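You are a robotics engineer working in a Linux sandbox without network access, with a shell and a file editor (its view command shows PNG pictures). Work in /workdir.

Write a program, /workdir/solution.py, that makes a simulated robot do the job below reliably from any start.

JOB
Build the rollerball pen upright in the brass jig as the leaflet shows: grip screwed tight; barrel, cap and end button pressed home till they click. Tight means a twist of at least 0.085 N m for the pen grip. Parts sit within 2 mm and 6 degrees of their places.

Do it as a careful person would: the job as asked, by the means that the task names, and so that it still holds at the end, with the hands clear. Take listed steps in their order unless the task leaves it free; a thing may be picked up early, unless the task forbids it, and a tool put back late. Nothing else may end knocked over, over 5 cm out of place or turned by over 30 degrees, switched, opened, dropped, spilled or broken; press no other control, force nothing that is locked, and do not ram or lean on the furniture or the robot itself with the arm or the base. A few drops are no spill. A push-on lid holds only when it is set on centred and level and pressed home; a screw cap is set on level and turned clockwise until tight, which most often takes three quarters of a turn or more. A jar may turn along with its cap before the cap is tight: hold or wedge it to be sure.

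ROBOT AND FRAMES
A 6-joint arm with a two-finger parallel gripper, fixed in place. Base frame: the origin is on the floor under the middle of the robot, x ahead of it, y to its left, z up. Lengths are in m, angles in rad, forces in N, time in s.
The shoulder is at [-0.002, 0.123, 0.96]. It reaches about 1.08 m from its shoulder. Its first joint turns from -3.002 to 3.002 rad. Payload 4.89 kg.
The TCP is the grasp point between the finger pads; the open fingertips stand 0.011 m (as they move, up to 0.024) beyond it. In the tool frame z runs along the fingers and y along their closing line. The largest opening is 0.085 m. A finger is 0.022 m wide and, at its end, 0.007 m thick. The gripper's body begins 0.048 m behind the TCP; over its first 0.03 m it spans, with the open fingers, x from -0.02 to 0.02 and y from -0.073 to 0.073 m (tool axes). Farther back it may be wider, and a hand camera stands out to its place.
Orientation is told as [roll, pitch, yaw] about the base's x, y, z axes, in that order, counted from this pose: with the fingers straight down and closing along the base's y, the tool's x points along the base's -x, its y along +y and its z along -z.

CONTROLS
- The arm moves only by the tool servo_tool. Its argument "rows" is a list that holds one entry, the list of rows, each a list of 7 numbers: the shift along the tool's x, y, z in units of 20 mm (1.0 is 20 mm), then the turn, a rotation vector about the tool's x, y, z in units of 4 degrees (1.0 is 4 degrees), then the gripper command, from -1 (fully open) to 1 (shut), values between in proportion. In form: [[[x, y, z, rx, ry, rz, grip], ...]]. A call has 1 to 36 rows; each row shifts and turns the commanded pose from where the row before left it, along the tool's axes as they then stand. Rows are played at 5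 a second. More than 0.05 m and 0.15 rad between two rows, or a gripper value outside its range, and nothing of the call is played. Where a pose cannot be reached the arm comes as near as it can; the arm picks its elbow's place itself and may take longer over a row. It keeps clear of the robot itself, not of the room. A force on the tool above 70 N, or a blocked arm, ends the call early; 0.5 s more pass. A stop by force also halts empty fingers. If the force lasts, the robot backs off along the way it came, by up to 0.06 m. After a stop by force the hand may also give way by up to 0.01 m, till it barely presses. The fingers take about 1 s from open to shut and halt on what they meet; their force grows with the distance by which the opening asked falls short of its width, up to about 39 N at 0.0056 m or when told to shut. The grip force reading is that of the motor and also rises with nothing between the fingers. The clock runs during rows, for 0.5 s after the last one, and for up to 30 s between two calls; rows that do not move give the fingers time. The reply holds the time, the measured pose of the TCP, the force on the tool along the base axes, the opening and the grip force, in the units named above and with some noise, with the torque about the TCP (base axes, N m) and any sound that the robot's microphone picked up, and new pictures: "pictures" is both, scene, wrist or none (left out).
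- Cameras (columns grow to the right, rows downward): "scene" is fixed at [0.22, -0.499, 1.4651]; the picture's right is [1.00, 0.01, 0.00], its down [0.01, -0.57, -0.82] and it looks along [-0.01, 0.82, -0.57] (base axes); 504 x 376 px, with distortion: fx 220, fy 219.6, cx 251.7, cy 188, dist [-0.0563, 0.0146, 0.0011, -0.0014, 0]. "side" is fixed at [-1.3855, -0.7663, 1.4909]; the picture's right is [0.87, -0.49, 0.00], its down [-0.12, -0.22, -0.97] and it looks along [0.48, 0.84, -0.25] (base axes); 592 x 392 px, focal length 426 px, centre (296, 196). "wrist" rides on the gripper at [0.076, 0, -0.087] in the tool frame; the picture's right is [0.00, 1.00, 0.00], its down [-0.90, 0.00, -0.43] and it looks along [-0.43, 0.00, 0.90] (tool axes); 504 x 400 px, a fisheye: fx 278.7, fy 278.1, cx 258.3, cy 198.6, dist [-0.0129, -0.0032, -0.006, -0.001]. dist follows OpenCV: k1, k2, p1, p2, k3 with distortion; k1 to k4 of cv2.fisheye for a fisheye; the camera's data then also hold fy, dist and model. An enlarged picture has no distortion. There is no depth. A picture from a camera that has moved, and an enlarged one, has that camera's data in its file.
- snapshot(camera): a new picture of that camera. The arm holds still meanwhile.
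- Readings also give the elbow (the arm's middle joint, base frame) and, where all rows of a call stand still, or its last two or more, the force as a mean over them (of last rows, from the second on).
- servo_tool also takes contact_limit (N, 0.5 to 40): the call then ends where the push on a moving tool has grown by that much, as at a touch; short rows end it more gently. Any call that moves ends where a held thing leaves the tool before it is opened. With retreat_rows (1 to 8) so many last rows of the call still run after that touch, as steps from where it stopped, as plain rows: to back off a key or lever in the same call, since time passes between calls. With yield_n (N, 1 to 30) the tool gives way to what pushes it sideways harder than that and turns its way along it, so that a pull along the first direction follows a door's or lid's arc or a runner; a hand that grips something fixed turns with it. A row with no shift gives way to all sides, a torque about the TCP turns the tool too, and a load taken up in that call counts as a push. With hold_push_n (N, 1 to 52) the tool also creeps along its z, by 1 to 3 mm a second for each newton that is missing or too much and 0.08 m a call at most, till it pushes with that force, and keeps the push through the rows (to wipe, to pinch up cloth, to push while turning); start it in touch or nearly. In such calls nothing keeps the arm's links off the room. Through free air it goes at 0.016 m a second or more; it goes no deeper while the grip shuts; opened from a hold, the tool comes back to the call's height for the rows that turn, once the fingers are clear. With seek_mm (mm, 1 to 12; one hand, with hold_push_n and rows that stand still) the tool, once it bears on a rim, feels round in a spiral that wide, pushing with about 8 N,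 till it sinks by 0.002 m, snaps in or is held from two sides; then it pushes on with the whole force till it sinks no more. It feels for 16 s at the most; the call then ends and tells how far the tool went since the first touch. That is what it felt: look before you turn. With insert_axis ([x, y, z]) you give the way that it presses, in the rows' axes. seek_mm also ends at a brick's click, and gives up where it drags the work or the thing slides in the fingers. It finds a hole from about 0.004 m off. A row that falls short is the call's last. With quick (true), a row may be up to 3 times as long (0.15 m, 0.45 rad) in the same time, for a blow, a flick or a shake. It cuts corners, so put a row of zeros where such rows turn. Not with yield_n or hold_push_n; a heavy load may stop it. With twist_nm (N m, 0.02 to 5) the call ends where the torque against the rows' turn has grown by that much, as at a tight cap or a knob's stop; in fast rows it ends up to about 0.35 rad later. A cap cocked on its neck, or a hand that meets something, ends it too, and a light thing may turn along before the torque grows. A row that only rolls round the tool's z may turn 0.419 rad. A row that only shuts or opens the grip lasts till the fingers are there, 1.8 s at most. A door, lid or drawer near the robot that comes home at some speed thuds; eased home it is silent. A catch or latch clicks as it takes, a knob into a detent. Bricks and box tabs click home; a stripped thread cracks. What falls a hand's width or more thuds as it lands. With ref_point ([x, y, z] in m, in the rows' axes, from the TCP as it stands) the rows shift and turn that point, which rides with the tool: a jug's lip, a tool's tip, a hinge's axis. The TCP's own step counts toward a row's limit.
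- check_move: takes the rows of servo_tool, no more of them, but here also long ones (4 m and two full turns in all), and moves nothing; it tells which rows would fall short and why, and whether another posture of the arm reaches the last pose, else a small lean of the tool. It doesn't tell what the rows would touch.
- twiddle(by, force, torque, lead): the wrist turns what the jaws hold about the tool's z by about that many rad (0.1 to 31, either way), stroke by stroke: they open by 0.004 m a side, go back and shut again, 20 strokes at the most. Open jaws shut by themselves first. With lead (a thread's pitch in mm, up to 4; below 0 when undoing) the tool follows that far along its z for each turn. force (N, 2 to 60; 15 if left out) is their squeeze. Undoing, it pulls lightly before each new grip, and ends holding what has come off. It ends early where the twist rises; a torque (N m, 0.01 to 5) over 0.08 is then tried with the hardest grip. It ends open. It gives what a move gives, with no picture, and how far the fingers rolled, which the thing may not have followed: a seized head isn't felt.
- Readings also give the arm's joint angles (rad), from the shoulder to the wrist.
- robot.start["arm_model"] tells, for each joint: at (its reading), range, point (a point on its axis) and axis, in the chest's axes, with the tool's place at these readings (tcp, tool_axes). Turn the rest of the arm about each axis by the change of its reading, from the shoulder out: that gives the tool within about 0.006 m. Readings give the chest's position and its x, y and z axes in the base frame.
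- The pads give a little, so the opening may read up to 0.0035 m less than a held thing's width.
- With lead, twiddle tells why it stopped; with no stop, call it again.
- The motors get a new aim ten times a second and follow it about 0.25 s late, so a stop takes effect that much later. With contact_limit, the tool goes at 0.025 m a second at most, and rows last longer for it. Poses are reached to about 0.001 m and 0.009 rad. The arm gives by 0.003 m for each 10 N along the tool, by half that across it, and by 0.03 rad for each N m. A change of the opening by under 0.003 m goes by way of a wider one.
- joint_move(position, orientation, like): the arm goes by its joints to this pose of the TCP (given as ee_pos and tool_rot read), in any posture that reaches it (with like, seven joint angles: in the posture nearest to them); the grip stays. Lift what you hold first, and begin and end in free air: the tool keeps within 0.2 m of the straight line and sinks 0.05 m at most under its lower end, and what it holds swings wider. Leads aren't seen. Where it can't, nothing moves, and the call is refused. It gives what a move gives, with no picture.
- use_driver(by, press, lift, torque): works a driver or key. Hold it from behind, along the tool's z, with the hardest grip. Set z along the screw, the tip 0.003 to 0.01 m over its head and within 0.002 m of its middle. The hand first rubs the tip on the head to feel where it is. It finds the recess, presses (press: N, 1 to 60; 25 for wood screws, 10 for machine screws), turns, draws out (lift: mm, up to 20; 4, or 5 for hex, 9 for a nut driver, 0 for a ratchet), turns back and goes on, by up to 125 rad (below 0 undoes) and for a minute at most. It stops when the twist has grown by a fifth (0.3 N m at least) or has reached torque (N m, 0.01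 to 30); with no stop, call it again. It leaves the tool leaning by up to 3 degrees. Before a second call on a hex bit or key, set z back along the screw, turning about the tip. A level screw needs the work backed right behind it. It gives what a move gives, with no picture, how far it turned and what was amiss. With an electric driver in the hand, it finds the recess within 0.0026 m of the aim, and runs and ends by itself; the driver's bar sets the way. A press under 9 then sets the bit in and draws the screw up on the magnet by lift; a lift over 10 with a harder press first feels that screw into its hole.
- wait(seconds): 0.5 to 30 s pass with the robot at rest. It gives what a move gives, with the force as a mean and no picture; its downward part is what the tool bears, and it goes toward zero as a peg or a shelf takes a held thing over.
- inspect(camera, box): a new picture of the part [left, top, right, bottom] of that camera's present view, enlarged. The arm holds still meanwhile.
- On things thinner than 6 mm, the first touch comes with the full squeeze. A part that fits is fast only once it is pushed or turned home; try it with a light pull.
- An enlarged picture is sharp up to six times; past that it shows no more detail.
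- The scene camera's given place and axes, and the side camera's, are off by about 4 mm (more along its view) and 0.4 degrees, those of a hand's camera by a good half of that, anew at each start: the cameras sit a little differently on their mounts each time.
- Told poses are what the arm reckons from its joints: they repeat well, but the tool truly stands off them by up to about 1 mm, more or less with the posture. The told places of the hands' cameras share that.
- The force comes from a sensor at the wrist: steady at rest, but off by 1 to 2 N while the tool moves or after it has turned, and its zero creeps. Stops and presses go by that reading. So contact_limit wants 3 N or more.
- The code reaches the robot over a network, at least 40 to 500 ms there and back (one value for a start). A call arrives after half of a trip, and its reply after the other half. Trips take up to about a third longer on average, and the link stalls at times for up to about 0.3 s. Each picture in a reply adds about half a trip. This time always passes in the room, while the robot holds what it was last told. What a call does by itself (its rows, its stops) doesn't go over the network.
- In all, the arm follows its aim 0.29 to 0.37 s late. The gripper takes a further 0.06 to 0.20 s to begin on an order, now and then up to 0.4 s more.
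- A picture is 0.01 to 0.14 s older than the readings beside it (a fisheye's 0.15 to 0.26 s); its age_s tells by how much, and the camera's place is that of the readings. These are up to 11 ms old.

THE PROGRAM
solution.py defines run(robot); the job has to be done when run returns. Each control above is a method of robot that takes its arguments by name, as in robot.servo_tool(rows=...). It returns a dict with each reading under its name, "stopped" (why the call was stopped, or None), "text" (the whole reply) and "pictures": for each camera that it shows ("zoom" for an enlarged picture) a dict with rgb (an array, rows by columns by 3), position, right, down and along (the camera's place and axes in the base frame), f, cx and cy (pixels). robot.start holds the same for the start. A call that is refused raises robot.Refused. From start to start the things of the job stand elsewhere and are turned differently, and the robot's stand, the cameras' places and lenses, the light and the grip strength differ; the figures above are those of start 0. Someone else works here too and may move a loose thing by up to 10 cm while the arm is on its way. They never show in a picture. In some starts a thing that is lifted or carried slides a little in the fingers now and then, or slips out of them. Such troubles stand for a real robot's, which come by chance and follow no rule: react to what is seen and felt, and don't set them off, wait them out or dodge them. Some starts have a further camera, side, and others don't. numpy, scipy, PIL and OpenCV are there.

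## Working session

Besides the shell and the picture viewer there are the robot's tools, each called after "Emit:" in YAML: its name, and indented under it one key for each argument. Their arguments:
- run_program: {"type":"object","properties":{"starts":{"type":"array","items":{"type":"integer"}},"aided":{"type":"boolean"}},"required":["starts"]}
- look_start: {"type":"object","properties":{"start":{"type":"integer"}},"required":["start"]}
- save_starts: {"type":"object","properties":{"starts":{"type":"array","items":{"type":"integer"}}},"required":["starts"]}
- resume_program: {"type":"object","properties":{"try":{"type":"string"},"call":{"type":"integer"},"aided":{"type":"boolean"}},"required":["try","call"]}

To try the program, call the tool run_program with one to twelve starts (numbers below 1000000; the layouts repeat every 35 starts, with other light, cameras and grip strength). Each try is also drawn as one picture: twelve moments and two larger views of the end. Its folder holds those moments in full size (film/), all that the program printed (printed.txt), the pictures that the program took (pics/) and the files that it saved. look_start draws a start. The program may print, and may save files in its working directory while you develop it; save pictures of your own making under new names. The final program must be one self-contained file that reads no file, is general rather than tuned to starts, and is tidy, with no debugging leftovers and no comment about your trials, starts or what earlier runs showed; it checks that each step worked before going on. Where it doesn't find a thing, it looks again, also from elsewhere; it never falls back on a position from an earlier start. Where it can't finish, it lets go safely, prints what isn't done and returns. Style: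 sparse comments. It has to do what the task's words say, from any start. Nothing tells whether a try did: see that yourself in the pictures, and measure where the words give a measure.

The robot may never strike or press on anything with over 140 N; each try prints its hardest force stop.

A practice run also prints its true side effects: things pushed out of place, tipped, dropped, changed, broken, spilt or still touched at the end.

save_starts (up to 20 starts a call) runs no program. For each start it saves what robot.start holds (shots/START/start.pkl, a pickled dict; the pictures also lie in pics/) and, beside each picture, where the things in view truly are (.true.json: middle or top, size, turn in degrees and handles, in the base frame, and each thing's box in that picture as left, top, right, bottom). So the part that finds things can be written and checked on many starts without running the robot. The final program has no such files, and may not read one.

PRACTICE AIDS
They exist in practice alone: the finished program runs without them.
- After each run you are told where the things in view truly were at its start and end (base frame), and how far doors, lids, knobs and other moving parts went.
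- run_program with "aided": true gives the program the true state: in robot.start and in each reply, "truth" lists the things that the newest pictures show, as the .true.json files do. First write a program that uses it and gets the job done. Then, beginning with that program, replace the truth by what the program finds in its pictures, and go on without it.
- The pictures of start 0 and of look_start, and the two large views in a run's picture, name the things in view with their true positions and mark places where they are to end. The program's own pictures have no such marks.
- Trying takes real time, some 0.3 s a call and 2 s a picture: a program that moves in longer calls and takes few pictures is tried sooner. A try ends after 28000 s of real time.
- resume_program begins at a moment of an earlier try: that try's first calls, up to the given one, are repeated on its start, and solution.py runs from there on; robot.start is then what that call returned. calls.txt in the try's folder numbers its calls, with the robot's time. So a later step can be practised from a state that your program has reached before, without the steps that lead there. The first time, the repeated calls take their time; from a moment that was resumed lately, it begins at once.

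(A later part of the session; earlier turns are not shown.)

```bash
cd /workdir && cat src/f_arm.py src/g_bench.py
```

```text
# ---------------------------------------------------------------- the arm

SHOULDER = np.array([0.06, 0.0, 0.96])
UPPER_ARM, FOREARM, WRIST_OFFSET, WRIST_LINK, TOOL_LENGTH = 0.425, 0.392, 0.134, 0.1, 0.242
LINK_RADIUS = 0.06
FULLY_OPEN = 0.085
GIVE = 0.3 * MM    # of the arm, for each newton
ROOMY = 14 * MM    # the distance kept from things on the way


class Trouble(Exception):
    """A step did not work."""


def dot(a, b):
    return np.sum(a * b, -1, keepdims=True)


def posture(p, R):
    """For arrays of hand poses: which ones are in easy reach, the first and last joint, and points in the links."""
    wrist = p - TOOL_LENGTH * R[..., 2] - SHOULDER
    radius = np.hypot(wrist[..., :1], wrist[..., 1:2]).clip(min=WRIST_OFFSET)
    base = np.arctan2(wrist[..., 1:2], wrist[..., :1]) - np.arcsin(WRIST_OFFSET / radius)
    out = np.cos(base) * X + np.sin(base) * Y
    left = np.cross(UP, out)
    link = unit(np.cross(R[..., 2], left))
    end = wrist - WRIST_LINK * link - WRIST_OFFSET * left
    span = np.linalg.norm(end, axis=-1, keepdims=True)
    bend = np.arccos(((span ** 2 + UPPER_ARM ** 2 - FOREARM ** 2) / (2 * span * UPPER_ARM)).clip(-1, 1))
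    pitch = np.arctan2(dot(end, out), end[..., 2:]) - bend
    elbow = UPPER_ARM * (np.sin(pitch) * out + np.cos(pitch) * UP)
    roll = np.arctan2(-dot(R[..., 0], np.cross(R[..., 2], link)), -dot(R[..., 0], link))
    easy = (span < 0.805) & (radius > 0.22) & (pitch > -0.3) & (np.abs(roll) < 2.9)
    easy &= np.abs(dot(R[..., 2], left)) < 0.9
    links = [wrist, wrist - WRIST_LINK * link, end + 0.06 * left, end - 0.01 * left]
    links += [end + share * (elbow - end) for share in (0.15, 0.3, 0.5)]
    return easy[..., 0], base[..., 0], roll[..., 0], np.stack(links, -2) + SHOULDER


def chart(pose):
    """Place, lean and heading as numbers that interpolate without winding the wrist through its stop."""
    lean = swing(-UP, pose.axis)
    heading = bearing(-(turn(-lean) @ pose.R)[:, 0])
    _, base, roll, _ = posture(pose.p, pose.R)
    return np.r_[pose.p, lean, base - roll + wrap(heading - base + roll)]


def line(start, goal, step, turn_step):
    """Poses from the start (left out) to the goal."""
    a, b = chart(start), chart(goal)
    count = max(np.linalg.norm((b - a)[:3]) / step, np.linalg.norm((b - a)[3:]) / turn_step, 1)
    charts = np.linspace(a, b, int(np.ceil(count - 1e-6)) + 1)[1:]
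    return [Pose(c[:3], turn(c[3:6]) @ hand_turn(c[6])) for c in charts]


def stack(poses):
    return np.array([pose.p for pose in poses]), np.array([pose.R for pose in poses])


class Arm:
    """Keeps track of the commanded pose (aim) and the measured one."""

    def __init__(self, robot):
        self.robot, self.asked, self.clicked = robot, FULLY_OPEN, False
        self.note(robot.start)
        self.aim = self.pose

    def note(self, reply):
        self.pose = Pose(reply["ee_pos"], Rotation.from_euler("xyz", reply["tool_rot"]).as_matrix() @ DOWNWARD)
        self.opening = reply["grip_width"]
        self.clicked |= any(sound in reply["text"].partition("heard:")[2] for sound in ("snap", "click"))
        return reply["stopped"] if "stopped" in reply else None

    def play(self, poses, **options):
        """Leads the aim through the poses; tells why the arm stopped early, if it did."""
        for first in range(0, len(poses), 36):
            rows = []
            for pose in poses[first:first + 36]:
                step, self.aim = self.aim.inverse() @ pose, pose
                rows.append([*step.p / 0.02, *turn_vector(step.R) / np.radians(4), 1 - 2 * self.asked / FULLY_OPEN])
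            stopped = self.note(self.robot.servo_tool(rows=[np.array(rows).tolist()], **options))
            if stopped:
                self.aim = self.pose
                return stopped
        return None

    def move(self, *goals, step=0.035, turn_step=0.12):
        poses = []
        for start, goal in zip((self.aim, *goals), goals):
            poses += line(start, goal, step, turn_step)
        stopped = self.play(poses + poses[-1:])
        miss = self.aim.inverse() @ self.pose
        if np.linalg.norm(miss.p) > 1.5 * MM or np.linalg.norm(turn_vector(miss.R)) > 0.008:
            self.aim = self.pose
        if stopped or np.linalg.norm(miss.p) > 8 * MM:
            raise Trouble(f"a move ended early ({stopped or 'out of reach'})")

    def rise(self, by, step=8 * MM):
        self.move(self.aim.shifted(UP * by), step=step)

    def descend(self, by, force, gently=8 * MM, step=0.7 * MM):
        """Goes straight down, the last stretch gently; tells whether it met something."""
        start, slower, end = self.aim, self.aim.shifted(-UP * max(0.0, by - gently)), self.aim.shifted(-UP * by)
        if by > 0 and self.play(line(start, slower, 3.5 * MM, 1) + line(slower, end, step, 1), contact_limit=force):
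            self.aim = Pose([*start.p[:2], self.pose.p[2]], start.R)
            return True
        return False

    def centre(self, held_point, place, tolerance=0.3 * MM):
        """Brings a point of the tool frame over a place. The servo swallows small steps, so it hops."""
        for _ in range(3):
            miss = (place - self.pose(held_point)) * [1, 1, 0]
            if np.linalg.norm(miss) < tolerance:
                break
            goal = self.aim.shifted(miss)
            self.move(goal.shifted(2 * MM * UP + 1.5 * MM * unit(miss)), goal)

    def grip(self, opening):
        self.asked = min(opening, FULLY_OPEN)
        self.play([self.aim] * 2)


# ---------------------------------------------------------------- keeping clear

def box_points(x, y, z, pitch):
    """Points on the faces of a box with these ranges (mm)."""
    axes = [np.linspace(*span, int(np.ceil((span[1] - span[0]) / pitch)) + 1) for span in (x, y, z)]
    points = np.array(list(itertools.product(*axes)))
    return points[np.any((points == points.min(0)) | (points == points.max(0)), 1)] * MM


@functools.cache
def hand_points(opening_mm):
    """Points on the fingers, and points on the rest of the hand."""
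    pad, back, knuckle = finger_boxes(opening_mm * MM)
    y = opening_mm / 2
    finger = np.concatenate([box_points((-x, x), (y0, y1), (z0, z1), 4) for x, y0, y1, z0, z1 in (pad, back)])
    links = np.r_[box_points((-knuckle[0], knuckle[0]), knuckle[1:3], knuckle[3:], 6),
                  box_points((-20, 20), (y + 2, y + 34), (-48, -27), 7)]
    side = np.r_[finger, links]
    body = [box_points((-20, 20), (-y - 2, y + 2), (-46, -33), 5), box_points((-20, 20), (-56 - 0.4 * y, 56 + 0.4 * y), (-82, -46), 10),
            box_points((60, 98), (-15, 15), (-112, -60), 10), box_points((-56, -30), (-15, 15), (-105, -60), 10)]
    body += [(ring_of(20) * 42 - UP * z) * MM for z in range(82, 240, 14)]
    return np.r_[side, side * [1, -1, 1]], np.concatenate(body)


class Room:
    """Things as heights over the table; whatever is clear of them is also clear on its way straight up."""

    def __init__(self, things, floor, middle):
        self.things, self.floor, self.middle, self.reliefs = things, floor, middle, {}

    def heights(self, points, margin):
        if margin not in self.reliefs:
            grid = Grid(self.middle, 0.55 + 6 * margin, max(1 * MM, margin / 6))
            self.reliefs[margin] = grid, grid.relief(self.things, self.floor, margin)
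        grid, relief = self.reliefs[margin]
        return grid.read(relief, points)

    def sunk(self, points, p, R, margin):
        """For each pose: how far the deepest of its points lies under the heights."""
        placed = points @ R.transpose(0, 2, 1) + p[:, None]
        return (self.heights(placed, margin) - placed[..., 2]).max(1)

    def lack(self, p, R, opening, margin):
        """For each hand pose: how far it must rise to come clear; below 0 if it is clear."""
        fingers, body = hand_points(round(opening / MM))
        links = posture(p, R)[3]
        arm = (self.heights(links, LINK_RADIUS + 0.01) - links[..., 2]).max(1) + LINK_RADIUS
        return np.max([self.sunk(fingers, p, R, margin), self.sunk(body, p, R, margin + 4 * MM) + 3 * MM, arm], 0)


# ---------------------------------------------------------------- surveying the bench

TALLEST, SURE = 0.14, 0.2
HEADINGS = np.radians(np.arange(0, 360, 15))
VIEWING_TURNS = np.array([hand_turn(heading, lean) for heading in HEADINGS
                          for lean in (-0.55, -0.25, 0, 0.25, 0.5, 0.75)])
ZONES = [(-0.24, 0.02), (-0.12, 0.15), (0, 0), (0.12, 0.15), (0.24, 0.02)]
OUTER_ZONES = [(0.42, 0.0), (0.32, 0.2), (0, 0.26), (-0.32, 0.2), (-0.38, -0.08)]


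class Bench:
    """The robot and what it knows of the things before it."""

    def __init__(self, robot):
        self.robot, self.arm = robot, Arm(robot)
        picture = robot.start["pictures"].get("wrist") or robot.snapshot(camera="wrist")["pictures"]["wrist"]
        self.eye = Eye(picture, self.arm.pose)
        self.fixtures, self.loose, self.built = {}, {}, {}
        self.jig = self.held = self.grasp = None

    def things(self, *without):
        parts = {**self.loose, **self.built}
        return [*self.fixtures.items(), *((part.shape, pose) for part, pose in parts.items() if part not in without)]

    def room(self, *without):
        return Room(self.things(*without), self.jig.p[2], self.jig.p)

    def airspace(self):
        """While a part is not accounted for, it may stand anywhere."""
        known = {*self.loose, *self.built, self.held}.issuperset(PARTS)
        return Room(self.things(), self.jig.p[2] + (0 if known else TALLEST), self.jig.p)

    def travel(self, goal):
        """Goes over all things to the goal, or to the lowest roomy pose above it."""
        arm, room = self.arm, self.airspace()
        p, R = stack([arm.aim, *line(arm.aim, goal, 8 * MM, 0.035)])
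        lack = room.lack(p, R, max(arm.opening, arm.asked), ROOMY)
        if self.held:
            lack = np.maximum(lack, room.sunk(self.grasp(self.held.rough.skin[:, :3]), p, R, ROOMY))
        if lack.max() > 0.4:
            raise Trouble("the way is blocked")
        least = p[:, 2] + lack + 12 * MM
        first, last = least[0], max(least[-1], goal.p[2])
        low = np.maximum(p[:, 2], ndimage.maximum_filter1d(least, 5))
        p[:, 2] = np.minimum(np.maximum.accumulate(low), np.maximum.accumulate(low[::-1])[::-1])
        if first > arm.aim.p[2] + 4 * MM:
            arm.rise(p[0, 2] - arm.aim.p[2])
        stops = [*range(0, len(p) - 1, 3), len(p) - 1]
        arm.move(*(Pose(p[i], R[i]) for i in stops), step=0.025 if self.held else 0.035)
        if last < p[-1, 2] - 4 * MM:
            arm.rise(last - p[-1, 2], 0.015)

    def zoom(self, box):
        picture = self.robot.inspect(camera="wrist", box=[float(edge) for edge in box])["pictures"]["zoom"]
        return View(picture, self.arm.pose, self.arm.opening, self.eye)

    def look(self, point, radius):
        return self.zoom(self.eye.box(self.arm.pose, point, radius))

    def look_anew(self, point, radius, distance, seen, target=None, tilt=0.45, gaze=0.2):
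        """A view of the point from a direction not yet seen, best at this tilt and this angle to the fingers."""
        R = np.tile(VIEWING_TURNS, (2, 1, 1))
        farther = np.repeat([1, 1.35], len(VIEWING_TURNS))
        sights = R @ [-np.sin(gaze), 0, np.cos(gaze)]
        p = point - distance * farther[:, None] * sights - R @ self.eye.mount.p
        easy, _, roll, _ = posture(p, R)
        easy &= self.airspace().lack(p, R, self.arm.opening, 30 * MM) < -15 * MM
        rays = point - sights[:, None] * np.arange(0.012, 0.15, 0.004)[:, None]
        hidden = np.any(self.room(target).heights(rays, 4 * MM) > rays[..., 2], 1)
        apart = [np.arccos((sights @ unit(point - view.camera.p)).clip(-1, 1)) for view in seen]
        winding = np.abs(roll - posture(self.arm.pose.p, self.arm.pose.R)[2])
        cost = (1.2 * np.abs(np.arccos(-sights[:, 2].clip(-1, 1)) - tilt) - np.min([0.85 + 0 * roll, *apart], 0)
                + farther + 0.5 * hidden + 0.05 * winding + 0.03 * np.abs(roll))
        for best in np.flatnonzero(easy)[cost[easy].argsort()][:3]:
            with contextlib.suppress(Trouble):
                self.travel(Pose(p[best], R[best]))
                return [self.look(point, radius)]
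        return []

    def look_twice(self, point, radius, distance, target=None, tilt=0.45):
        views = self.look_anew(point, radius, distance, [], target, tilt)
        return views + self.look_anew(point, radius, distance, views, target, tilt)

    def perch(self, azimuth, towards=None):
        """Takes the camera to a place high over the table's near end."""
        place = SHOULDER + 0.34 * level(azimuth) + 0.545 * UP
        R = hand_turn(azimuth if towards is None else bearing(towards - place), 0.35)
        self.arm.move(Pose(place - R @ self.eye.mount.p, R))

    def confirm_jig(self, azimuth, wide, ray):
        """Looks at a likely spot from two places; tells whether the jig and its leaflet are there."""
        spot = wide[0].camera.p + 0.75 * ray
        self.perch(azimuth, spot)
        views = [self.look(spot, 0.11)]
        self.eye.balance(views[0])
        for view in (*wide, *views):
            view.classify()
        jig, quality = fit_jig(views, guess_jig(views[0], ray))
        if quality < 0.08:
            return False
        self.perch(azimuth + np.copysign(0.45, wrap(bearing(jig.p - SHOULDER) - azimuth)), jig.p)
        views.append(self.look(jig.p, 0.11))
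        jig, quality = fit_jig(views, jig)
        leaflet, leaflet_quality = fit_leaflet([*wide, *views, self.look(jig.p, 0.33)], jig)
        self.place_fixtures(jig, leaflet)
        return quality > 0.16 and leaflet_quality > 0.25

    def find_jig(self):
        """Looks down from high up, first straight ahead and then to the sides; gives the wide pictures."""
        arm, (u, _), side = self.arm, self.eye.centre, 0.46 * self.eye.size[0]
        arm.rise(max(0.0, SHOULDER[2] + 0.37 - arm.pose.p[2]), 0.035)
        for azimuth in bearing(arm.pose.p - SHOULDER) + np.array([0, -0.5, 0.5, -1.1, 1.1]):
            self.perch(azimuth)
            wide = [self.zoom([left, 0, left + side, side]) for left in (u - side + 8, u - 8)]
            for _, ray in sorted(jig_hints(wide[0]) + jig_hints(wide[1]), key=lambda hint: -hint[0])[:4]:
                with contextlib.suppress(Trouble):
                    if self.confirm_jig(azimuth, wide, ray):
                        return wide
        raise Trouble("the jig was not found")

    def place_fixtures(self, jig, leaflet):
        """The jig's x is taken to the right of someone who reads the leaflet."""
        self.jig = upright(jig.p, leaflet.yaw + wrap(jig.yaw - leaflet.yaw, np.pi))
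        leaflet = upright([*leaflet.p[:2], jig.p[2]], leaflet.yaw)
        self.fixtures.update({JIG: self.jig, LEAFLET: leaflet, WALL: leaflet})

    def calibrate(self):
        """Measures the jig, and with it the error of the camera's mount, from several sides."""
        views = self.look_twice(self.jig.p + 0.03 * UP, 0.08, 0.32)
        jig, _ = refine(JIG, self.jig, views, [0.03] * 3 + [0, 0, 0.1], reach=0.012)
        for distance, tilt, gaze in ((0.28, 0.0, 0.55), (0.33, 0.9, 0.15), (0.33, 0.55, 0.55), (0.33, 0.9, 0.4)):
            views += self.look_anew(jig.p + 0.025 * UP, 0.065, distance, views, tilt=tilt, gaze=gaze)
        for reach in (4 * MM, 1.5 * MM):
            jig, support = refine(JIG, jig, views, [0.03] * 3 + [0, 0, 0.1], reach=reach, calibrate=True)
        if support < 0.35:
            raise Trouble("the jig could not be measured")
        self.place_fixtures(jig, self.fixtures[LEAFLET])
        return views

    def scan(self, zones):
        return [view for x, y in zones for view in self.look_twice(self.jig([x, -y, 0.02]), 0.16, 0.45)]

    def floors(self, spot):
        """The heights of the table and of the slabs that lie at the spot or close by."""
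        slabs = [(self.fixtures[shape], shape.slab.corners.max(0)) for shape in SLABS]
        past = [(np.max(np.abs(pose.local(spot))[:2] - size[:2]), size[2]) for pose, size in slabs]
        heights = [top for by, top in past if by < 15 * MM] + [0.0] * int(min(past)[0] > -15 * MM)
        return self.jig.p[2] + np.array(heights)

    def hints(self, part, views, maps, middle, half):
        """Where in a square about the middle the part may be: strength, spot and whether that is a slot."""
        grid = Grid(middle, half, 1.5 * MM)
        ground = grid.relief([(shape.slab, self.fixtures[shape]) for shape in SLABS], self.jig.p[2])
        slots = [slot for slot in self.fixtures[BLOCK](part.slots) if np.abs(slot - middle)[:2].max() < half]
        return [(1.0, slot, True) for slot in slots] + [
            (strength / (1 + (np.linalg.norm(spot - self.jig.p) / 0.36) ** 6), spot, False)
            for strength, spot in part_hints(part, views, maps, grid, ground)]

    def identify(self, part, views, middle, half=0.03):
        """The best fit of the part in a square about the middle, and its quality."""
        others = self.things(part)
        maps = [view.unexplained(others) for view in views]
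        fits = [(None, 0.0)]
        for _, spot, slotted in self.hints(part, views, maps, middle, half)[:3]:
            floors, rests = (spot[2:], part.rests[:1]) if slotted else (self.floors(spot), part.rests)
            fits.append(fit_part(part, views, maps, others, spot, floors, rests))
            if fits[-1][1] > 1.5 * SURE:
                break
        return max(fits, key=lambda fit: fit[1])

    def missing(self):
        return [part for part in PARTS if part not in {*self.loose, *self.built, self.held}]

    def examine(self, part, spot, slotted=False):
        """Looks closely at a spot and notes the missing parts there that could be taken for this one."""
        middle, radius = spot + (part.middle if slotted else 0.008 * UP), max(0.04, 0.7 * part.length)
        views = self.look_twice(middle, radius, 0.26, tilt=0.6)
        alike = [other for other in self.missing() if {*other.colours} & {*part.colours} or len(other.slots) > 1]
        while alike and views:
            fits = {other: self.identify(other, views, spot) for other in alike}
            alike = sorted((other for other in alike if fits[other][1] > SURE), key=lambda other: fits[other][1])
            if alike:
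                best = alike.pop()
                self.loose[best] = fits[best][0]

    def follow_hints(self, views, middle, half):
        """Examines the likeliest spots in the views till no part is missing."""
        tried = []
        for _ in range(3 + 2 * len(self.missing())):
            maps = [view.unexplained(self.things()) for view in views] if self.missing() else []
            hints = [(strength, part, spot, slotted) for part in self.missing()
                     for strength, spot, slotted in self.hints(part, views, maps, middle, half)
                     if all(np.linalg.norm((spot - old)[:2]) > 12 * MM for old in tried)]
            if not hints:
                break
            _, part, spot, slotted = max(hints, key=lambda hint: hint[0])
            tried.append(spot)
            self.examine(part, spot, slotted)

    def search_everywhere(self):
        for zones in (ZONES, OUTER_ZONES, np.add(ZONES + OUTER_ZONES, (0.06, -0.04))):
            if self.missing():
                self.follow_hints(self.scan(zones), self.jig.p, 0.55)
        if self.missing():
            raise Trouble("not found: " + ", ".join(part.name for part in self.missing()))

    def find_again(self, part, near):
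        """Looks for a part that may have moved: where it was, round about, and then everywhere."""
        self.loose.pop(part, None)
        self.built.pop(part, None)
        slotted = any(np.linalg.norm(slot - near) < 6 * MM for slot in self.fixtures[BLOCK](part.slots))
        self.examine(part, near, slotted)
        if self.missing():
            self.follow_hints(self.look_twice(near, 0.15, 0.4), near, 0.16)
        self.search_everywhere()

    def fingers_down(self, point, opening, headings=HEADINGS):
        """The roomiest upright hand pose with the fingertips at the point."""
        R = np.array([hand_turn(heading) for heading in headings])
        p = np.tile(point + tip_length(opening) * UP, (len(R), 1))
        easy, _, roll, _ = posture(p, R)
        room = self.room(*self.built)
        cost = sum(room.lack(p, R, opening, margin).clip(min=-4 * MM) for margin in (3 * MM, 12 * MM))
        best = np.argmin(cost / MM + np.abs(roll) + 1000 * ~easy)
        return Pose(p[best], R[best])

    def press_on(self, point, force):
        """Presses on a point with shut fingertips; gives the height at which they came to rest."""
        arm, hand = self.arm, self.fingers_down(point, 0.0)
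        self.travel(hand)
        arm.grip(0.0)
        arm.centre(np.zeros(3), hand.p)
        beyond = 5 * MM + 2 * force * GIVE
        if not arm.descend(arm.pose.p[2] - hand.p[2] + beyond, force, beyond + 4 * MM, (0.4 + 0.02 * force) * MM):
            raise Trouble("the fingertips met nothing")
        return arm.pose.p[2] - tip_length(0.0)

    def calibrate_closely(self, views):
        """Feels the jig's true height and measures the camera's mount again at working distance."""
        top = self.jig.p + BARREL.mouth * UP
        rise = self.press_on(top, 3) - top[2]
        if abs(rise) > 6 * MM:
            raise Trouble("the jig's top is not where it was seen")
        self.arm.rise(0.02)
        self.arm.grip(0.03)
        close = []
        for _ in range(3):
            close += self.look_anew(top, 0.03, 0.165, close, tilt=0.42, gaze=0.42)
        jig = self.jig.shifted(rise * UP)
        for reach in (3 * MM, 1 * MM):
            jig, _ = refine(JIG, jig, views + 2 * close, [0.01, 0.01, 0, 0, 0, 0.05], self.things()[1:], reach, calibrate=True)
        for poses in (self.fixtures, self.loose):
            poses.update({thing: pose.shifted(jig.p - self.jig.p) for thing, pose in poses.items()})
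        self.place_fixtures(jig, self.fixtures[LEAFLET])

    def survey(self):
        self.find_jig()
        jig_views = self.calibrate()
        views = self.scan(ZONES)
        self.place_fixtures(self.jig, refine(LEAFLET, self.fixtures[LEAFLET], views, [0.03, 0.03, 0, 0, 0, 0.1], reach=0.015)[0])
        for shape, stock in ((BOARD, ()), (BLOCK, (BARREL, RING))):
            self.fixtures[shape], _ = fit_slab(shape, views, self.jig, self.things(), stock)
        self.follow_hints(views, self.jig.p, 0.42)
        self.search_everywhere()
        self.calibrate_closely(jig_views)
```

```bash
cd /workdir && cat src/h_grasps.py src/e_finding.py
```

```text
# ---------------------------------------------------------------- choosing a grasp

LEANS = np.radians(np.arange(-54, 55, 9))
PAD_RIM = np.array([(x, 0, 0) for x in range(-10, 11, 2)] + list(itertools.product((-11, 11), [0], range(-24, 1, 2)))) * MM
STEEPEST, TIP_OVER = np.radians([62, 72])

Clearance = collections.namedtuple("Clearance", "margin gap play cost")
Plan = collections.namedtuple("Plan", "score hand opening solid goal direct")
CLEARANCES = [Clearance(9 * MM, 3 * MM, 8 * MM, 0.0), Clearance(9 * MM, 1.3 * MM, 8 * MM, 0.1),
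              Clearance(4 * MM, 1.3 * MM, 7 * MM, 0.25), Clearance(4 * MM, 0.0, 7 * MM, 0.4),
              Clearance(1.5 * MM, 0.6 * MM, 4.5 * MM, 0.5), Clearance(1 * MM, 0.0, 4.5 * MM, 0.7)]


class Grasps:
    """All ways to close the fingers across a stretch of a part, or on its two ends, as arrays."""

    def __init__(self, part, pose, stretch, on_ends=False):
        low, high = stretch
        touch = np.arange(low + 0.5 * MM, high, MM)[:, None] * UP
        heights = np.linspace(low - 4 * MM, high + 2 * MM, 14)
        self.solid, headings, offsets, along = part.shape.corners, HEADINGS, np.arange(-7, 8, 3.5) * MM, pose.axis
        if on_ends:
            self.solid, touch = self.solid[self.solid[:, 0] < 9 * MM], part.middle + 4 * MM * ring_of(8)
            headings = bearing(pose.axis) + np.array([-0.5, 0.5]) * np.pi
            heights, offsets, along = np.arange(-8, 0) * MM, np.arange(-8, 9) * MM, UP
        elif abs(pose.axis[2]) < 0.99:
            headings, offsets = bearing(pose.axis) + np.array([0, np.pi]), np.arange(-9, 9, 0.75) * MM
        elif part.period:
            headings = pose.yaw + np.pi / 2 + np.arange(0, 6.2, part.period)
        turns = np.array([hand_turn(heading, lean) for heading in headings for lean in LEANS])
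        t, h, o = np.indices((len(turns), len(heights), len(offsets))).reshape(3, -1)
        in_tool, axes = turns.transpose(0, 2, 1) @ pose.R, unit(along @ turns * [1, 0, 1])[t]
        across = in_tool[:, 1] @ self.solid.T
        self.width, self.R, self.lean = np.ptp(across, axis=1)[t], turns[t], LEANS[t % len(LEANS)]
        # The part's foot, seen from the point between the fingertips.
        foot = offsets[o, None] * np.cross(axes, Y) - heights[h, None] * axes
        x, _, z = np.moveaxis(foot[:, None] + (touch @ in_tool.transpose(0, 2, 1))[t], -1, 0)
        touching = (np.min([11 * MM - np.abs(x), -z, z + 26 * MM], 0) / (3 * MM)).clip(0, 1)
        hold = (touching.sum(1) / min(len(touch), 12)).clip(max=1)
        rim = PAD_RIM - foot[:, None]
        aside = np.abs(dot(rim, np.cross(axes, Y)[:, None]))
        self.lowest = (dot(rim, axes[:, None]) + 2 * (aside - 4 * MM).clip(min=0)).min((1, 2))
        self.seat_lean = np.arctan2(-axes[:, 0], -axes[:, 2])
        foot += tip_length(self.width.min()) * UP - (across.min(1) + across.max(1))[t, None] / 2 * Y
        self.p = pose.p - np.einsum("nij,nj->ni", self.R, foot)
        easy, _, roll, _ = posture(self.p, self.R)
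        self.usable = easy & posture(self.p + 0.05 * UP, self.R)[0] & (hold > min(0.3, 25 * part.girth))
        off_middle = np.sum(touching * np.abs(x), 1) / (touching.sum(1) + 1e-9)
        self.score = hold - 12 * off_middle - 0.12 * np.abs(self.lean) - 0.03 * np.abs(roll)


class Planner:
    """Finds a grasp that can take a part to its seat, or else to a roomier place."""

    def __init__(self, bench, part):
        self.part, self.jig, self.bench = part, bench.jig, bench
        self.around, self.beside_pen = bench.room(part), bench.room(part, *bench.built)
        self.pen = Room([(other.shape, pose) for other, pose in bench.built.items()], 0.0, self.jig.p)

    def reachable(self, pose, grasps, scores, clearance):
        """The grasps, best first, at which the open hand touches nothing."""
        on_pen = np.linalg.norm((pose.p - self.jig.p)[:2]) < 6 * MM
        room, itself = self.beside_pen if on_pen else self.around, Room([(self.part.shape, pose)], 0.0, pose.p)
        order = np.flatnonzero(grasps.usable & np.isfinite(scores))
        points = np.concatenate(hand_points(round((grasps.width.min() + clearance.play) / MM)))
        for few in (points[points[:, 2] == points[:, 2].max()], points[::29]):
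            order = order[room.sunk(few, grasps.p[order], grasps.R[order], clearance.margin) < -clearance.gap]
        order = order[np.argsort(-scores[order])]
        while len(order):
            batch, order = order[:150], order[150:]
            p, R, opening = grasps.p[batch], grasps.R[batch], grasps.width[batch].max() + clearance.play
            clear = room.lack(p, R, opening, clearance.margin) < -clearance.gap
            clear &= posture(p + (room.lack(p, R, opening, ROOMY)[:, None] + ROOMY) * UP, R)[0]
            clear &= itself.sunk(np.concatenate(hand_points(round(opening / MM))), p, R, 0.5 * MM) < 0
            for index in batch[clear]:
                if grasps.usable[index]:
                    yield index, Pose(grasps.p[index], grasps.R[index]), opening
            order = order[grasps.usable[order]]

    def seat(self, grasp, opening):
        """The best hand pose that holds the part on its seat, with its cost."""
        yaws = np.arange(0, 6.2, self.part.period if self.part is BARREL else np.pi / 12)
        seats = [self.jig @ upright(self.part.seat * UP, yaw) for yaw in yaws]
        p, R = stack([seat @ grasp.inverse() for seat in seats])
        easy, _, roll, _ = posture(p, R)
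        easy &= posture(p + (self.part.mouth - self.part.seat + 0.04) * UP, R)[0]
        easy &= self.beside_pen.lack(p, R, opening, 4 * MM) < -1 * MM
        easy &= self.pen.sunk(hand_points(round(opening / MM))[1], p, R, 4 * MM) < 0
        crowded = self.beside_pen.lack(p, R, opening, 45 * MM) > 0
        cost = np.where(easy, 0.03 * np.abs(roll) + 0.1 * crowded + 0.1 * (self.part is CLIP) * (yaws != 0), np.inf)
        return cost.min(), Pose(p[cost.argmin()], R[cost.argmin()])

    def direct(self, pose):
        grasps, (worst, best), plans = Grasps(self.part, pose, self.part.zone), self.part.clear, []
        scores = (grasps.score - 0.2 * np.abs(grasps.seat_lean) - 0.25 * (grasps.seat_lean > 0.45)
                  - 0.3 * (best - grasps.lowest).clip(min=0) / (best - worst))
        scores[(np.abs(grasps.seat_lean) > STEEPEST) | (grasps.lowest < worst)] = -np.inf
        for clearance in CLEARANCES:
            grasps.usable &= scores - clearance.cost > max([plan.score for plan in plans], default=-np.inf)
            for index, hand, opening in self.reachable(pose, grasps, scores, clearance):
                cost, goal = self.seat(hand.inverse() @ pose, opening)
                if np.isfinite(cost):
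                    plans.append(Plan(scores[index] - clearance.cost - cost, hand, opening, grasps.solid, goal, True))
                    break
                grasps.usable &= (np.abs(grasps.seat_lean - grasps.seat_lean[index]) > 0.05) | (
                    np.abs(grasps.lowest - grasps.lowest[index]) > 3 * MM)
        return max(plans, key=lambda plan: plan.score, default=None)

    def free_spots(self):
        """The roomiest places on the table between the jig, the slabs and the leaflet."""
        grid, fixtures = Grid(self.jig.p, 0.4, 4 * MM), self.bench.fixtures
        feet = np.concatenate([fixtures[shape](shape.slab.corners) for shape in (*SLABS, LEAFLET)])
        inside = cv2.fillConvexPoly(np.zeros((grid.count,) * 2, np.uint8), cv2.convexHull(grid.cells(feet)), 1)
        free = (grid.relief(self.around.things, 0) == 0) & (grid.relief([(LEAFLET, fixtures[LEAFLET])], 0, 0.04) == 0)
        space = np.minimum(ndimage.distance_transform_edt(free), 3 * ndimage.distance_transform_edt(inside))
        return [grid.points(self.jig.p[2])[cell] for cell in peaks(np.float32(space), 11, 4, 3)]

    def set_down(self, grasp, opening, lean):
        """Hand poses that lay the held part on the table."""
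        for spot, heading in itertools.product(self.free_spots(), HEADINGS[::2]):
            R = hand_turn(heading, lean)
            corners = grasp(self.part.shape.corners) @ R.T
            p = spot - np.r_[(corners.min(0) + corners.max(0))[:2] / 2, corners[:, 2].min()]
            lack = self.around.lack(p[None], R[None], opening, 6 * MM)[0] + 0.5 * MM
            if lack < 5 * MM and posture(p, R)[0] and posture(p + 0.06 * UP, R)[0]:
                yield Pose(p + max(0.0, lack) * UP, R)

    def detour(self, pose):
        """A grasp that lays the part down elsewhere, on its side if it stands on its head."""
        part, picks = self.part, []
        headlong, lying = pose.axis[2] < -0.7, abs(pose.axis[2]) < 0.3
        stretch = (part.zone[0] * (not lying), part.zone[1])
        for on_ends in (False, True)[:1 + (lying and part.length < 0.06)]:
            grasps = Grasps(part, pose, stretch, on_ends)
            leans = grasps.lean - headlong * np.copysign(TIP_OVER, grasps.lean)
            scores = np.where((-0.95 < leans) & (leans < 0.65), grasps.score - 0.3 * (on_ends and part is not CLIP), -np.inf)
            if headlong:
                x, _, z = np.einsum("ni,nij->jn", pose(part.middle) - grasps.p, grasps.R)
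                below = (tip_length(part.girth) - z) * np.cos(leans) + 11 * MM * np.abs(np.sin(leans)) - x * np.sin(leans)
                scores -= 100 * (below - part.girth / 2).clip(min=0)
            for clearance in CLEARANCES:
                for index, hand, opening in itertools.islice(self.reachable(pose, grasps, scores, clearance), 1):
                    picks.append((scores[index] - clearance.cost, hand, opening, grasps.solid, leans[index]))
        for score, hand, opening, solid, lean in sorted(picks, key=lambda pick: -pick[0]):
            grasp = hand.inverse() @ pose
            onward = [(self.direct(goal @ grasp), goal) for goal in self.set_down(grasp, opening, lean)]
            if onward:
                follow, goal = max(onward, key=lambda pair: pair[0].score if pair[0] else -1)
                return Plan(min(score, follow.score if follow else -1) - 0.25, hand, opening, solid, goal, False)
        return None

    def plan(self, pose, choosy):
        plans = [self.direct(pose)]
        if not plans[0] or (choosy and plans[0].score < 0):
            plans.append(self.detour(pose))
        if not any(plans):
            raise Trouble(f"the {self.part.name} cannot be reached")
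        return max(filter(None, plans), key=lambda plan: plan.score)


# ---------------------------------------------------------------- finding things

class Grid:
    """A square raster on the table."""

    def __init__(self, middle, half, cell):
        self.corner, self.cell, self.count = middle[:2] - half, cell, int(2 * half / cell)

    def cells(self, points):
        return ((points[..., :2] - self.corner) / self.cell).round().astype(np.int32)

    def points(self, heights):
        v, u = np.indices((self.count, self.count)) * self.cell
        return np.dstack([self.corner[0] + u, self.corner[1] + v, heights + 0 * u])

    def read(self, image, points):
        u, v = np.moveaxis(self.cells(points).clip(0, self.count - 1), -1, 0)
        return image[v, u]

    def relief(self, things, floor, margin=0.0):
        """The height of the things over each cell, each widened by the margin."""
        heights = np.full((self.count, self.count), floor, np.float32)
        solids = [pose(corners) for shape, pose in things for corners, _, _ in shape.pieces]
        for corners in sorted(solids, key=lambda c: c[:, 2].max()):
            hull, top = cv2.convexHull(self.cells(corners)), corners[:, 2].max()
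            cv2.fillConvexPoly(heights, hull, top)
            cv2.polylines(heights, [hull], True, top, max(1, round(2 * margin / self.cell)))
        return heights


def spots_in(image, sigma):
    return blur(image, sigma) - blur(image, 4 * sigma)


def mean_over(image, mask):
    return cv2.filter2D(image, -1, mask / mask.sum())


def peaks(image, apart, count, least):
    """Rows and columns of the highest local maxima."""
    found = np.argwhere((image == cv2.dilate(image, np.ones((apart, apart)))) & (image > least))
    return [tuple(cell) for cell in sorted(found, key=lambda cell: -image[tuple(cell)])[:count]]


def best_placing(shape, places, yaws, views):
    """The upright pose, of all these places and yaws, whose colours agree best."""
    places = np.repeat(places, np.shape(yaws)[-1], 0)
    yaws = np.broadcast_to(yaws, (len(places) // np.shape(yaws)[-1], np.shape(yaws)[-1]))
    turns = Rotation.from_rotvec(yaws.reshape(-1, 1) * UP).as_matrix()
    score, area = agreement(shape, places, turns, views, [view.evidence for view in views])
    best = np.argmax(score / (area + 0.2 * area.max() + 1e-9))
    return Pose(places[best], turns[best])


def jig_hints(view):
    """Rays towards brass on dark walnut, each with its strength."""
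    r, g, b = cv2.split(view.logs * LOG_STEP)
    scale = view.focal / 0.75
    brass = spots_in(g - b - 0.8 * (r - g), 8 * MM * scale)
    walnut, dark = spots_in(r - g - 0.3 * (g - b), 20 * MM * scale), spots_in(-g, 20 * MM * scale)
    hint = np.cbrt(brass.clip(min=0) * walnut.clip(min=0) * dark.clip(min=0))
    return [(hint[cell], view.ray(np.array(cell[::-1]))) for cell in peaks(hint, 31, 4, 0.02)]


def guess_jig(view, ray):
    """A rough pose for a jig near a ray of the view."""
    origin, scale = view.camera.p, view.focal / 0.75
    brass = blur(presence(view.evidence, [BRASS]), 8 * MM * scale)
    away = np.linalg.norm(np.dstack(np.indices(brass.shape)[::-1]) - view.project(origin + ray), axis=2)
    ray = view.ray(np.array(np.unravel_index(np.argmax(brass * (away < 0.03 * scale)), brass.shape)[::-1]))
    for _ in range(2):
        places = origin + ray * np.arange(0.4, 1.2, 0.02)[:, None] - 30 * MM * UP
        pose = best_placing(ROUGH_JIG, places, np.arange(18) * np.pi / 18, [view])
        pose, _ = climb(ROUGH_JIG, pose, [view], [view.evidence], np.array([4 * MM, 4 * MM, 0, 0, 0, 0.1]))
        ray = unit(pose.p + 30 * MM * UP - origin)
    return pose


def fit_jig(views, guess):
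    """Fits the jig from several distances along the first view's line of sight; gives pose and quality."""
    sight, fits = guess.p + 25 * MM * UP - views[0].camera.p, []
    for nearer in np.arange(-0.08, 0.25, 0.04):
        pose = guess.shifted(-nearer * sight)
        for reach in (6 * MM, 3 * MM):
            pose, support = refine(JIG, pose, views, [0.05] * 3 + [0, 0, 0.2], reach=reach)
        fits.append((pose, support * colour_share(JIG, pose, views, [view.evidence for view in views])))
    return max(fits, key=lambda fit: fit[1])


def fit_leaflet(views, jig):
    """The leaflet's stand faces the jig from a little way off."""
    angles, ranges = np.meshgrid(np.radians(np.arange(0, 360, 5)), np.arange(0.14, 0.4, 0.02))
    angles, ranges = angles.reshape(-1, 1), ranges.reshape(-1, 1)
    places = jig.p + ranges * np.c_[np.cos(angles), np.sin(angles), 0 * angles]
    pose = best_placing(ROUGH_LEAFLET, places, angles - np.pi / 2 + np.radians(np.arange(-24, 25, 8)), views)
    maps = [view.evidence for view in views]
    pose, _ = climb(ROUGH_LEAFLET, pose, views, maps, np.array([0.02, 0.02, 0, 0, 0, 0.08]))
    for reach in (0.03, 0.01):
        pose, support = refine(LEAFLET, pose, views, [0.03, 0.03, 3 * MM, 0, 0, 0.1], reach=reach)
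    return pose, support * colour_share(ROUGH_LEAFLET, pose, views, maps)


def colour_map(views, maps, colours, points):
    """How much the views agree that a raster of points has one of the colours."""
    total, count = 0.0, 1.0
    for view, evidence in zip(views, maps):
        share, seen = view.flat(blur(presence(evidence, colours), 1.2), points)
        total, count = total + share * seen, count + seen
    return np.float32(total / count)


def fit_slab(shape, views, jig, others, stock=()):
    """Finds a slab of pale wood on the pale table: its top is brighter than its sides and its shadow."""
    grid = Grid(jig.p, 0.45, 2 * MM)
    maps = [view.evidence for view in views]
    marks = [(part.slots[-1, 0], colour_map(views, maps, part.colours, grid.points(jig.p[2] + (part.slots[0] + part.mark)[2])))
             for part in stock]
    half_length, half_width, top = shape.pieces[0][0].max(0)
    points = grid.points(jig.p[2] + top)
    total, count = np.zeros((*points.shape[:2], 3), np.float32), np.full(points.shape[:2], 0.01, np.float32)
    for view in views:
        wood, seen = view.flat(presence(view.evidence, [WOOD]), points)
        flat = view.flat(blur(view.logs.mean(2) * LOG_STEP, 1.2), points)[0]
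        dx, dy = (cv2.Sobel(flat, -1, *order) / 4 for order in ((1, 0), (0, 1)))
        norm = np.sqrt(dx * dx + dy * dy + 0.12 ** 2)
        total += np.dstack([dx / norm, dy / norm, wood]) * seen[..., None]
        count += seen
    dx, dy, wood = cv2.split(total / count[..., None])
    wood[(grid.relief(others, 0) > 0) | (count < 1)] = -1
    reach = int(np.hypot(half_length, half_width) / grid.cell) + 2
    v, u = (np.indices((2 * reach + 1,) * 2) - reach) * grid.cell
    yaws, scores = np.radians(np.arange(0, 180, 2.5)), []
    for c, s in np.float32(np.c_[np.cos(yaws), np.sin(yaws)]):
        x, y = c * u + s * v, c * v - s * u
        past_end, past_side = np.abs(x) - half_length, np.abs(y) - half_width
        ends, sides = (np.abs(past_end) < grid.cell) & (past_side < 0), (np.abs(past_side) < grid.cell) & (past_end < 0)
        along, across = c * dx + s * dy, c * dy - s * dx
        score = mean_over(wood, (past_end < 0) & (past_side < 0)).clip(min=0) ** 3
        for way in (-1, 1):
            score *= (mean_over(-way * along, ends & (way * x > 0)) + 0.05).clip(min=0) ** 0.5
            score *= (mean_over(-way * across, sides & (way * y > 0)) + 0.05).clip(min=0) ** 0.5
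        for slot, mark in marks:
            score *= 0.1 + mean_over(mark, np.hypot(np.abs(x) - slot, y) < 8 * MM)
        scores.append(score.astype(np.float16))
    scores, fits = np.array(scores), []
    for cell in peaks(scores.max(0).astype(np.float32), 15, 3, 0):
        for flip in (0, np.pi):
            pose = upright(points[cell] - UP * top, yaws[scores[(..., *cell)].argmax()] + flip)
            pose, support = refine(shape, pose, views, [5 * MM, 5 * MM, 0, 0, 0, 0.05], others, 2 * MM)
            fits.append((pose, support * float(scores[(..., *cell)].max()) ** 0.5))
    return max(fits, key=lambda fit: fit[1], default=(None, 0.0))


def part_hints(part, views, maps, grid, ground):
    """Places on the ground (a relief) where the views show a spot of the part's colours."""
    points = grid.points(ground + part.girth / 2)
    hint = spots_in(colour_map(views, maps, part.colours, points), max(part.girth, 10 * MM) / 4 / grid.cell)
    return [(hint[cell], points[cell]) for cell in peaks(hint, 11, 6, max(0.02, 0.25 * hint.max()))]


def distinct(scores, turns, count):
    """The indices of the best attitudes that are unlike each other."""
    left, chosen = np.argsort(-scores), []
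    while len(left) and len(chosen) < count:
        chosen.append(left[0])
        left = left[np.sum(turns[left] * turns[left[0]], (1, 2)) < 2.5]
    return chosen


def likeness(part, pose, views, maps, unexplained, others):
    """How well the part's colours fill its outline, and no more than that."""
    within = colour_share(part.rough, pose, views, maps, others)
    return within * (1 - spill(part.shape, pose, views, unexplained, part.colours)) ** 2


def fit_part(part, views, maps, others, spot, floors, rests=None):
    """Tries the part's ways to rest, on floors of these heights, with its mark over the spot."""
    views, maps = zip(*[(view, m) for view, m in zip(views, maps) if view.holds(view.project(spot), -20)] or [(views[0], maps[0])])
    trials = []
    for turns, floor in itertools.product(rests or part.rests, floors):
        leaning = turns is LEANING or turns is PROPPED
        lowest = (turns[:, 2] @ part.shape.corners.T).min(1)
        places = np.c_[spot[:2] - (turns @ part.mark)[:, :2], floor - lowest]
        shifts = np.r_[[0 * X], 4 * MM * ring_of(6)]
        scores = np.array([agreement(part.rough, places + shift, turns, views, maps)[0] for shift in shifts])
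        for best in distinct(scores.max(0), turns, 6 if leaning else 4):
            slide = 3 * MM + (part.length / 6 if abs(turns[best, 2, 2]) < 0.5 else 0)
            spread = np.array([slide, slide, 2 * MM * leaning, 0.2 * leaning, 0.2 * leaning, 0.15])
            pose = Pose(places[best] + shifts[scores[:, best].argmax()], turns[best])
            pose, score = climb(part.rough, pose, views, maps, spread, others)
            trials.append((score * (0.9 if leaning else 1), pose, spread + [0, 0, 0.5 * MM, 0.02, 0.02, 0]))
    trials.sort(key=lambda trial: -trial[0])
    fits = [(None, 0.0)]
    for score, pose, spread in trials[:6]:
        if score > 0.7 * trials[0][0]:
            pose, support = refine(part.shape, pose, views, spread, others, pivot=part.middle)
            fits.append((pose, support * likeness(part, pose, views, maps, maps, others)))
    return max(fits, key=lambda fit: fit[1])
```

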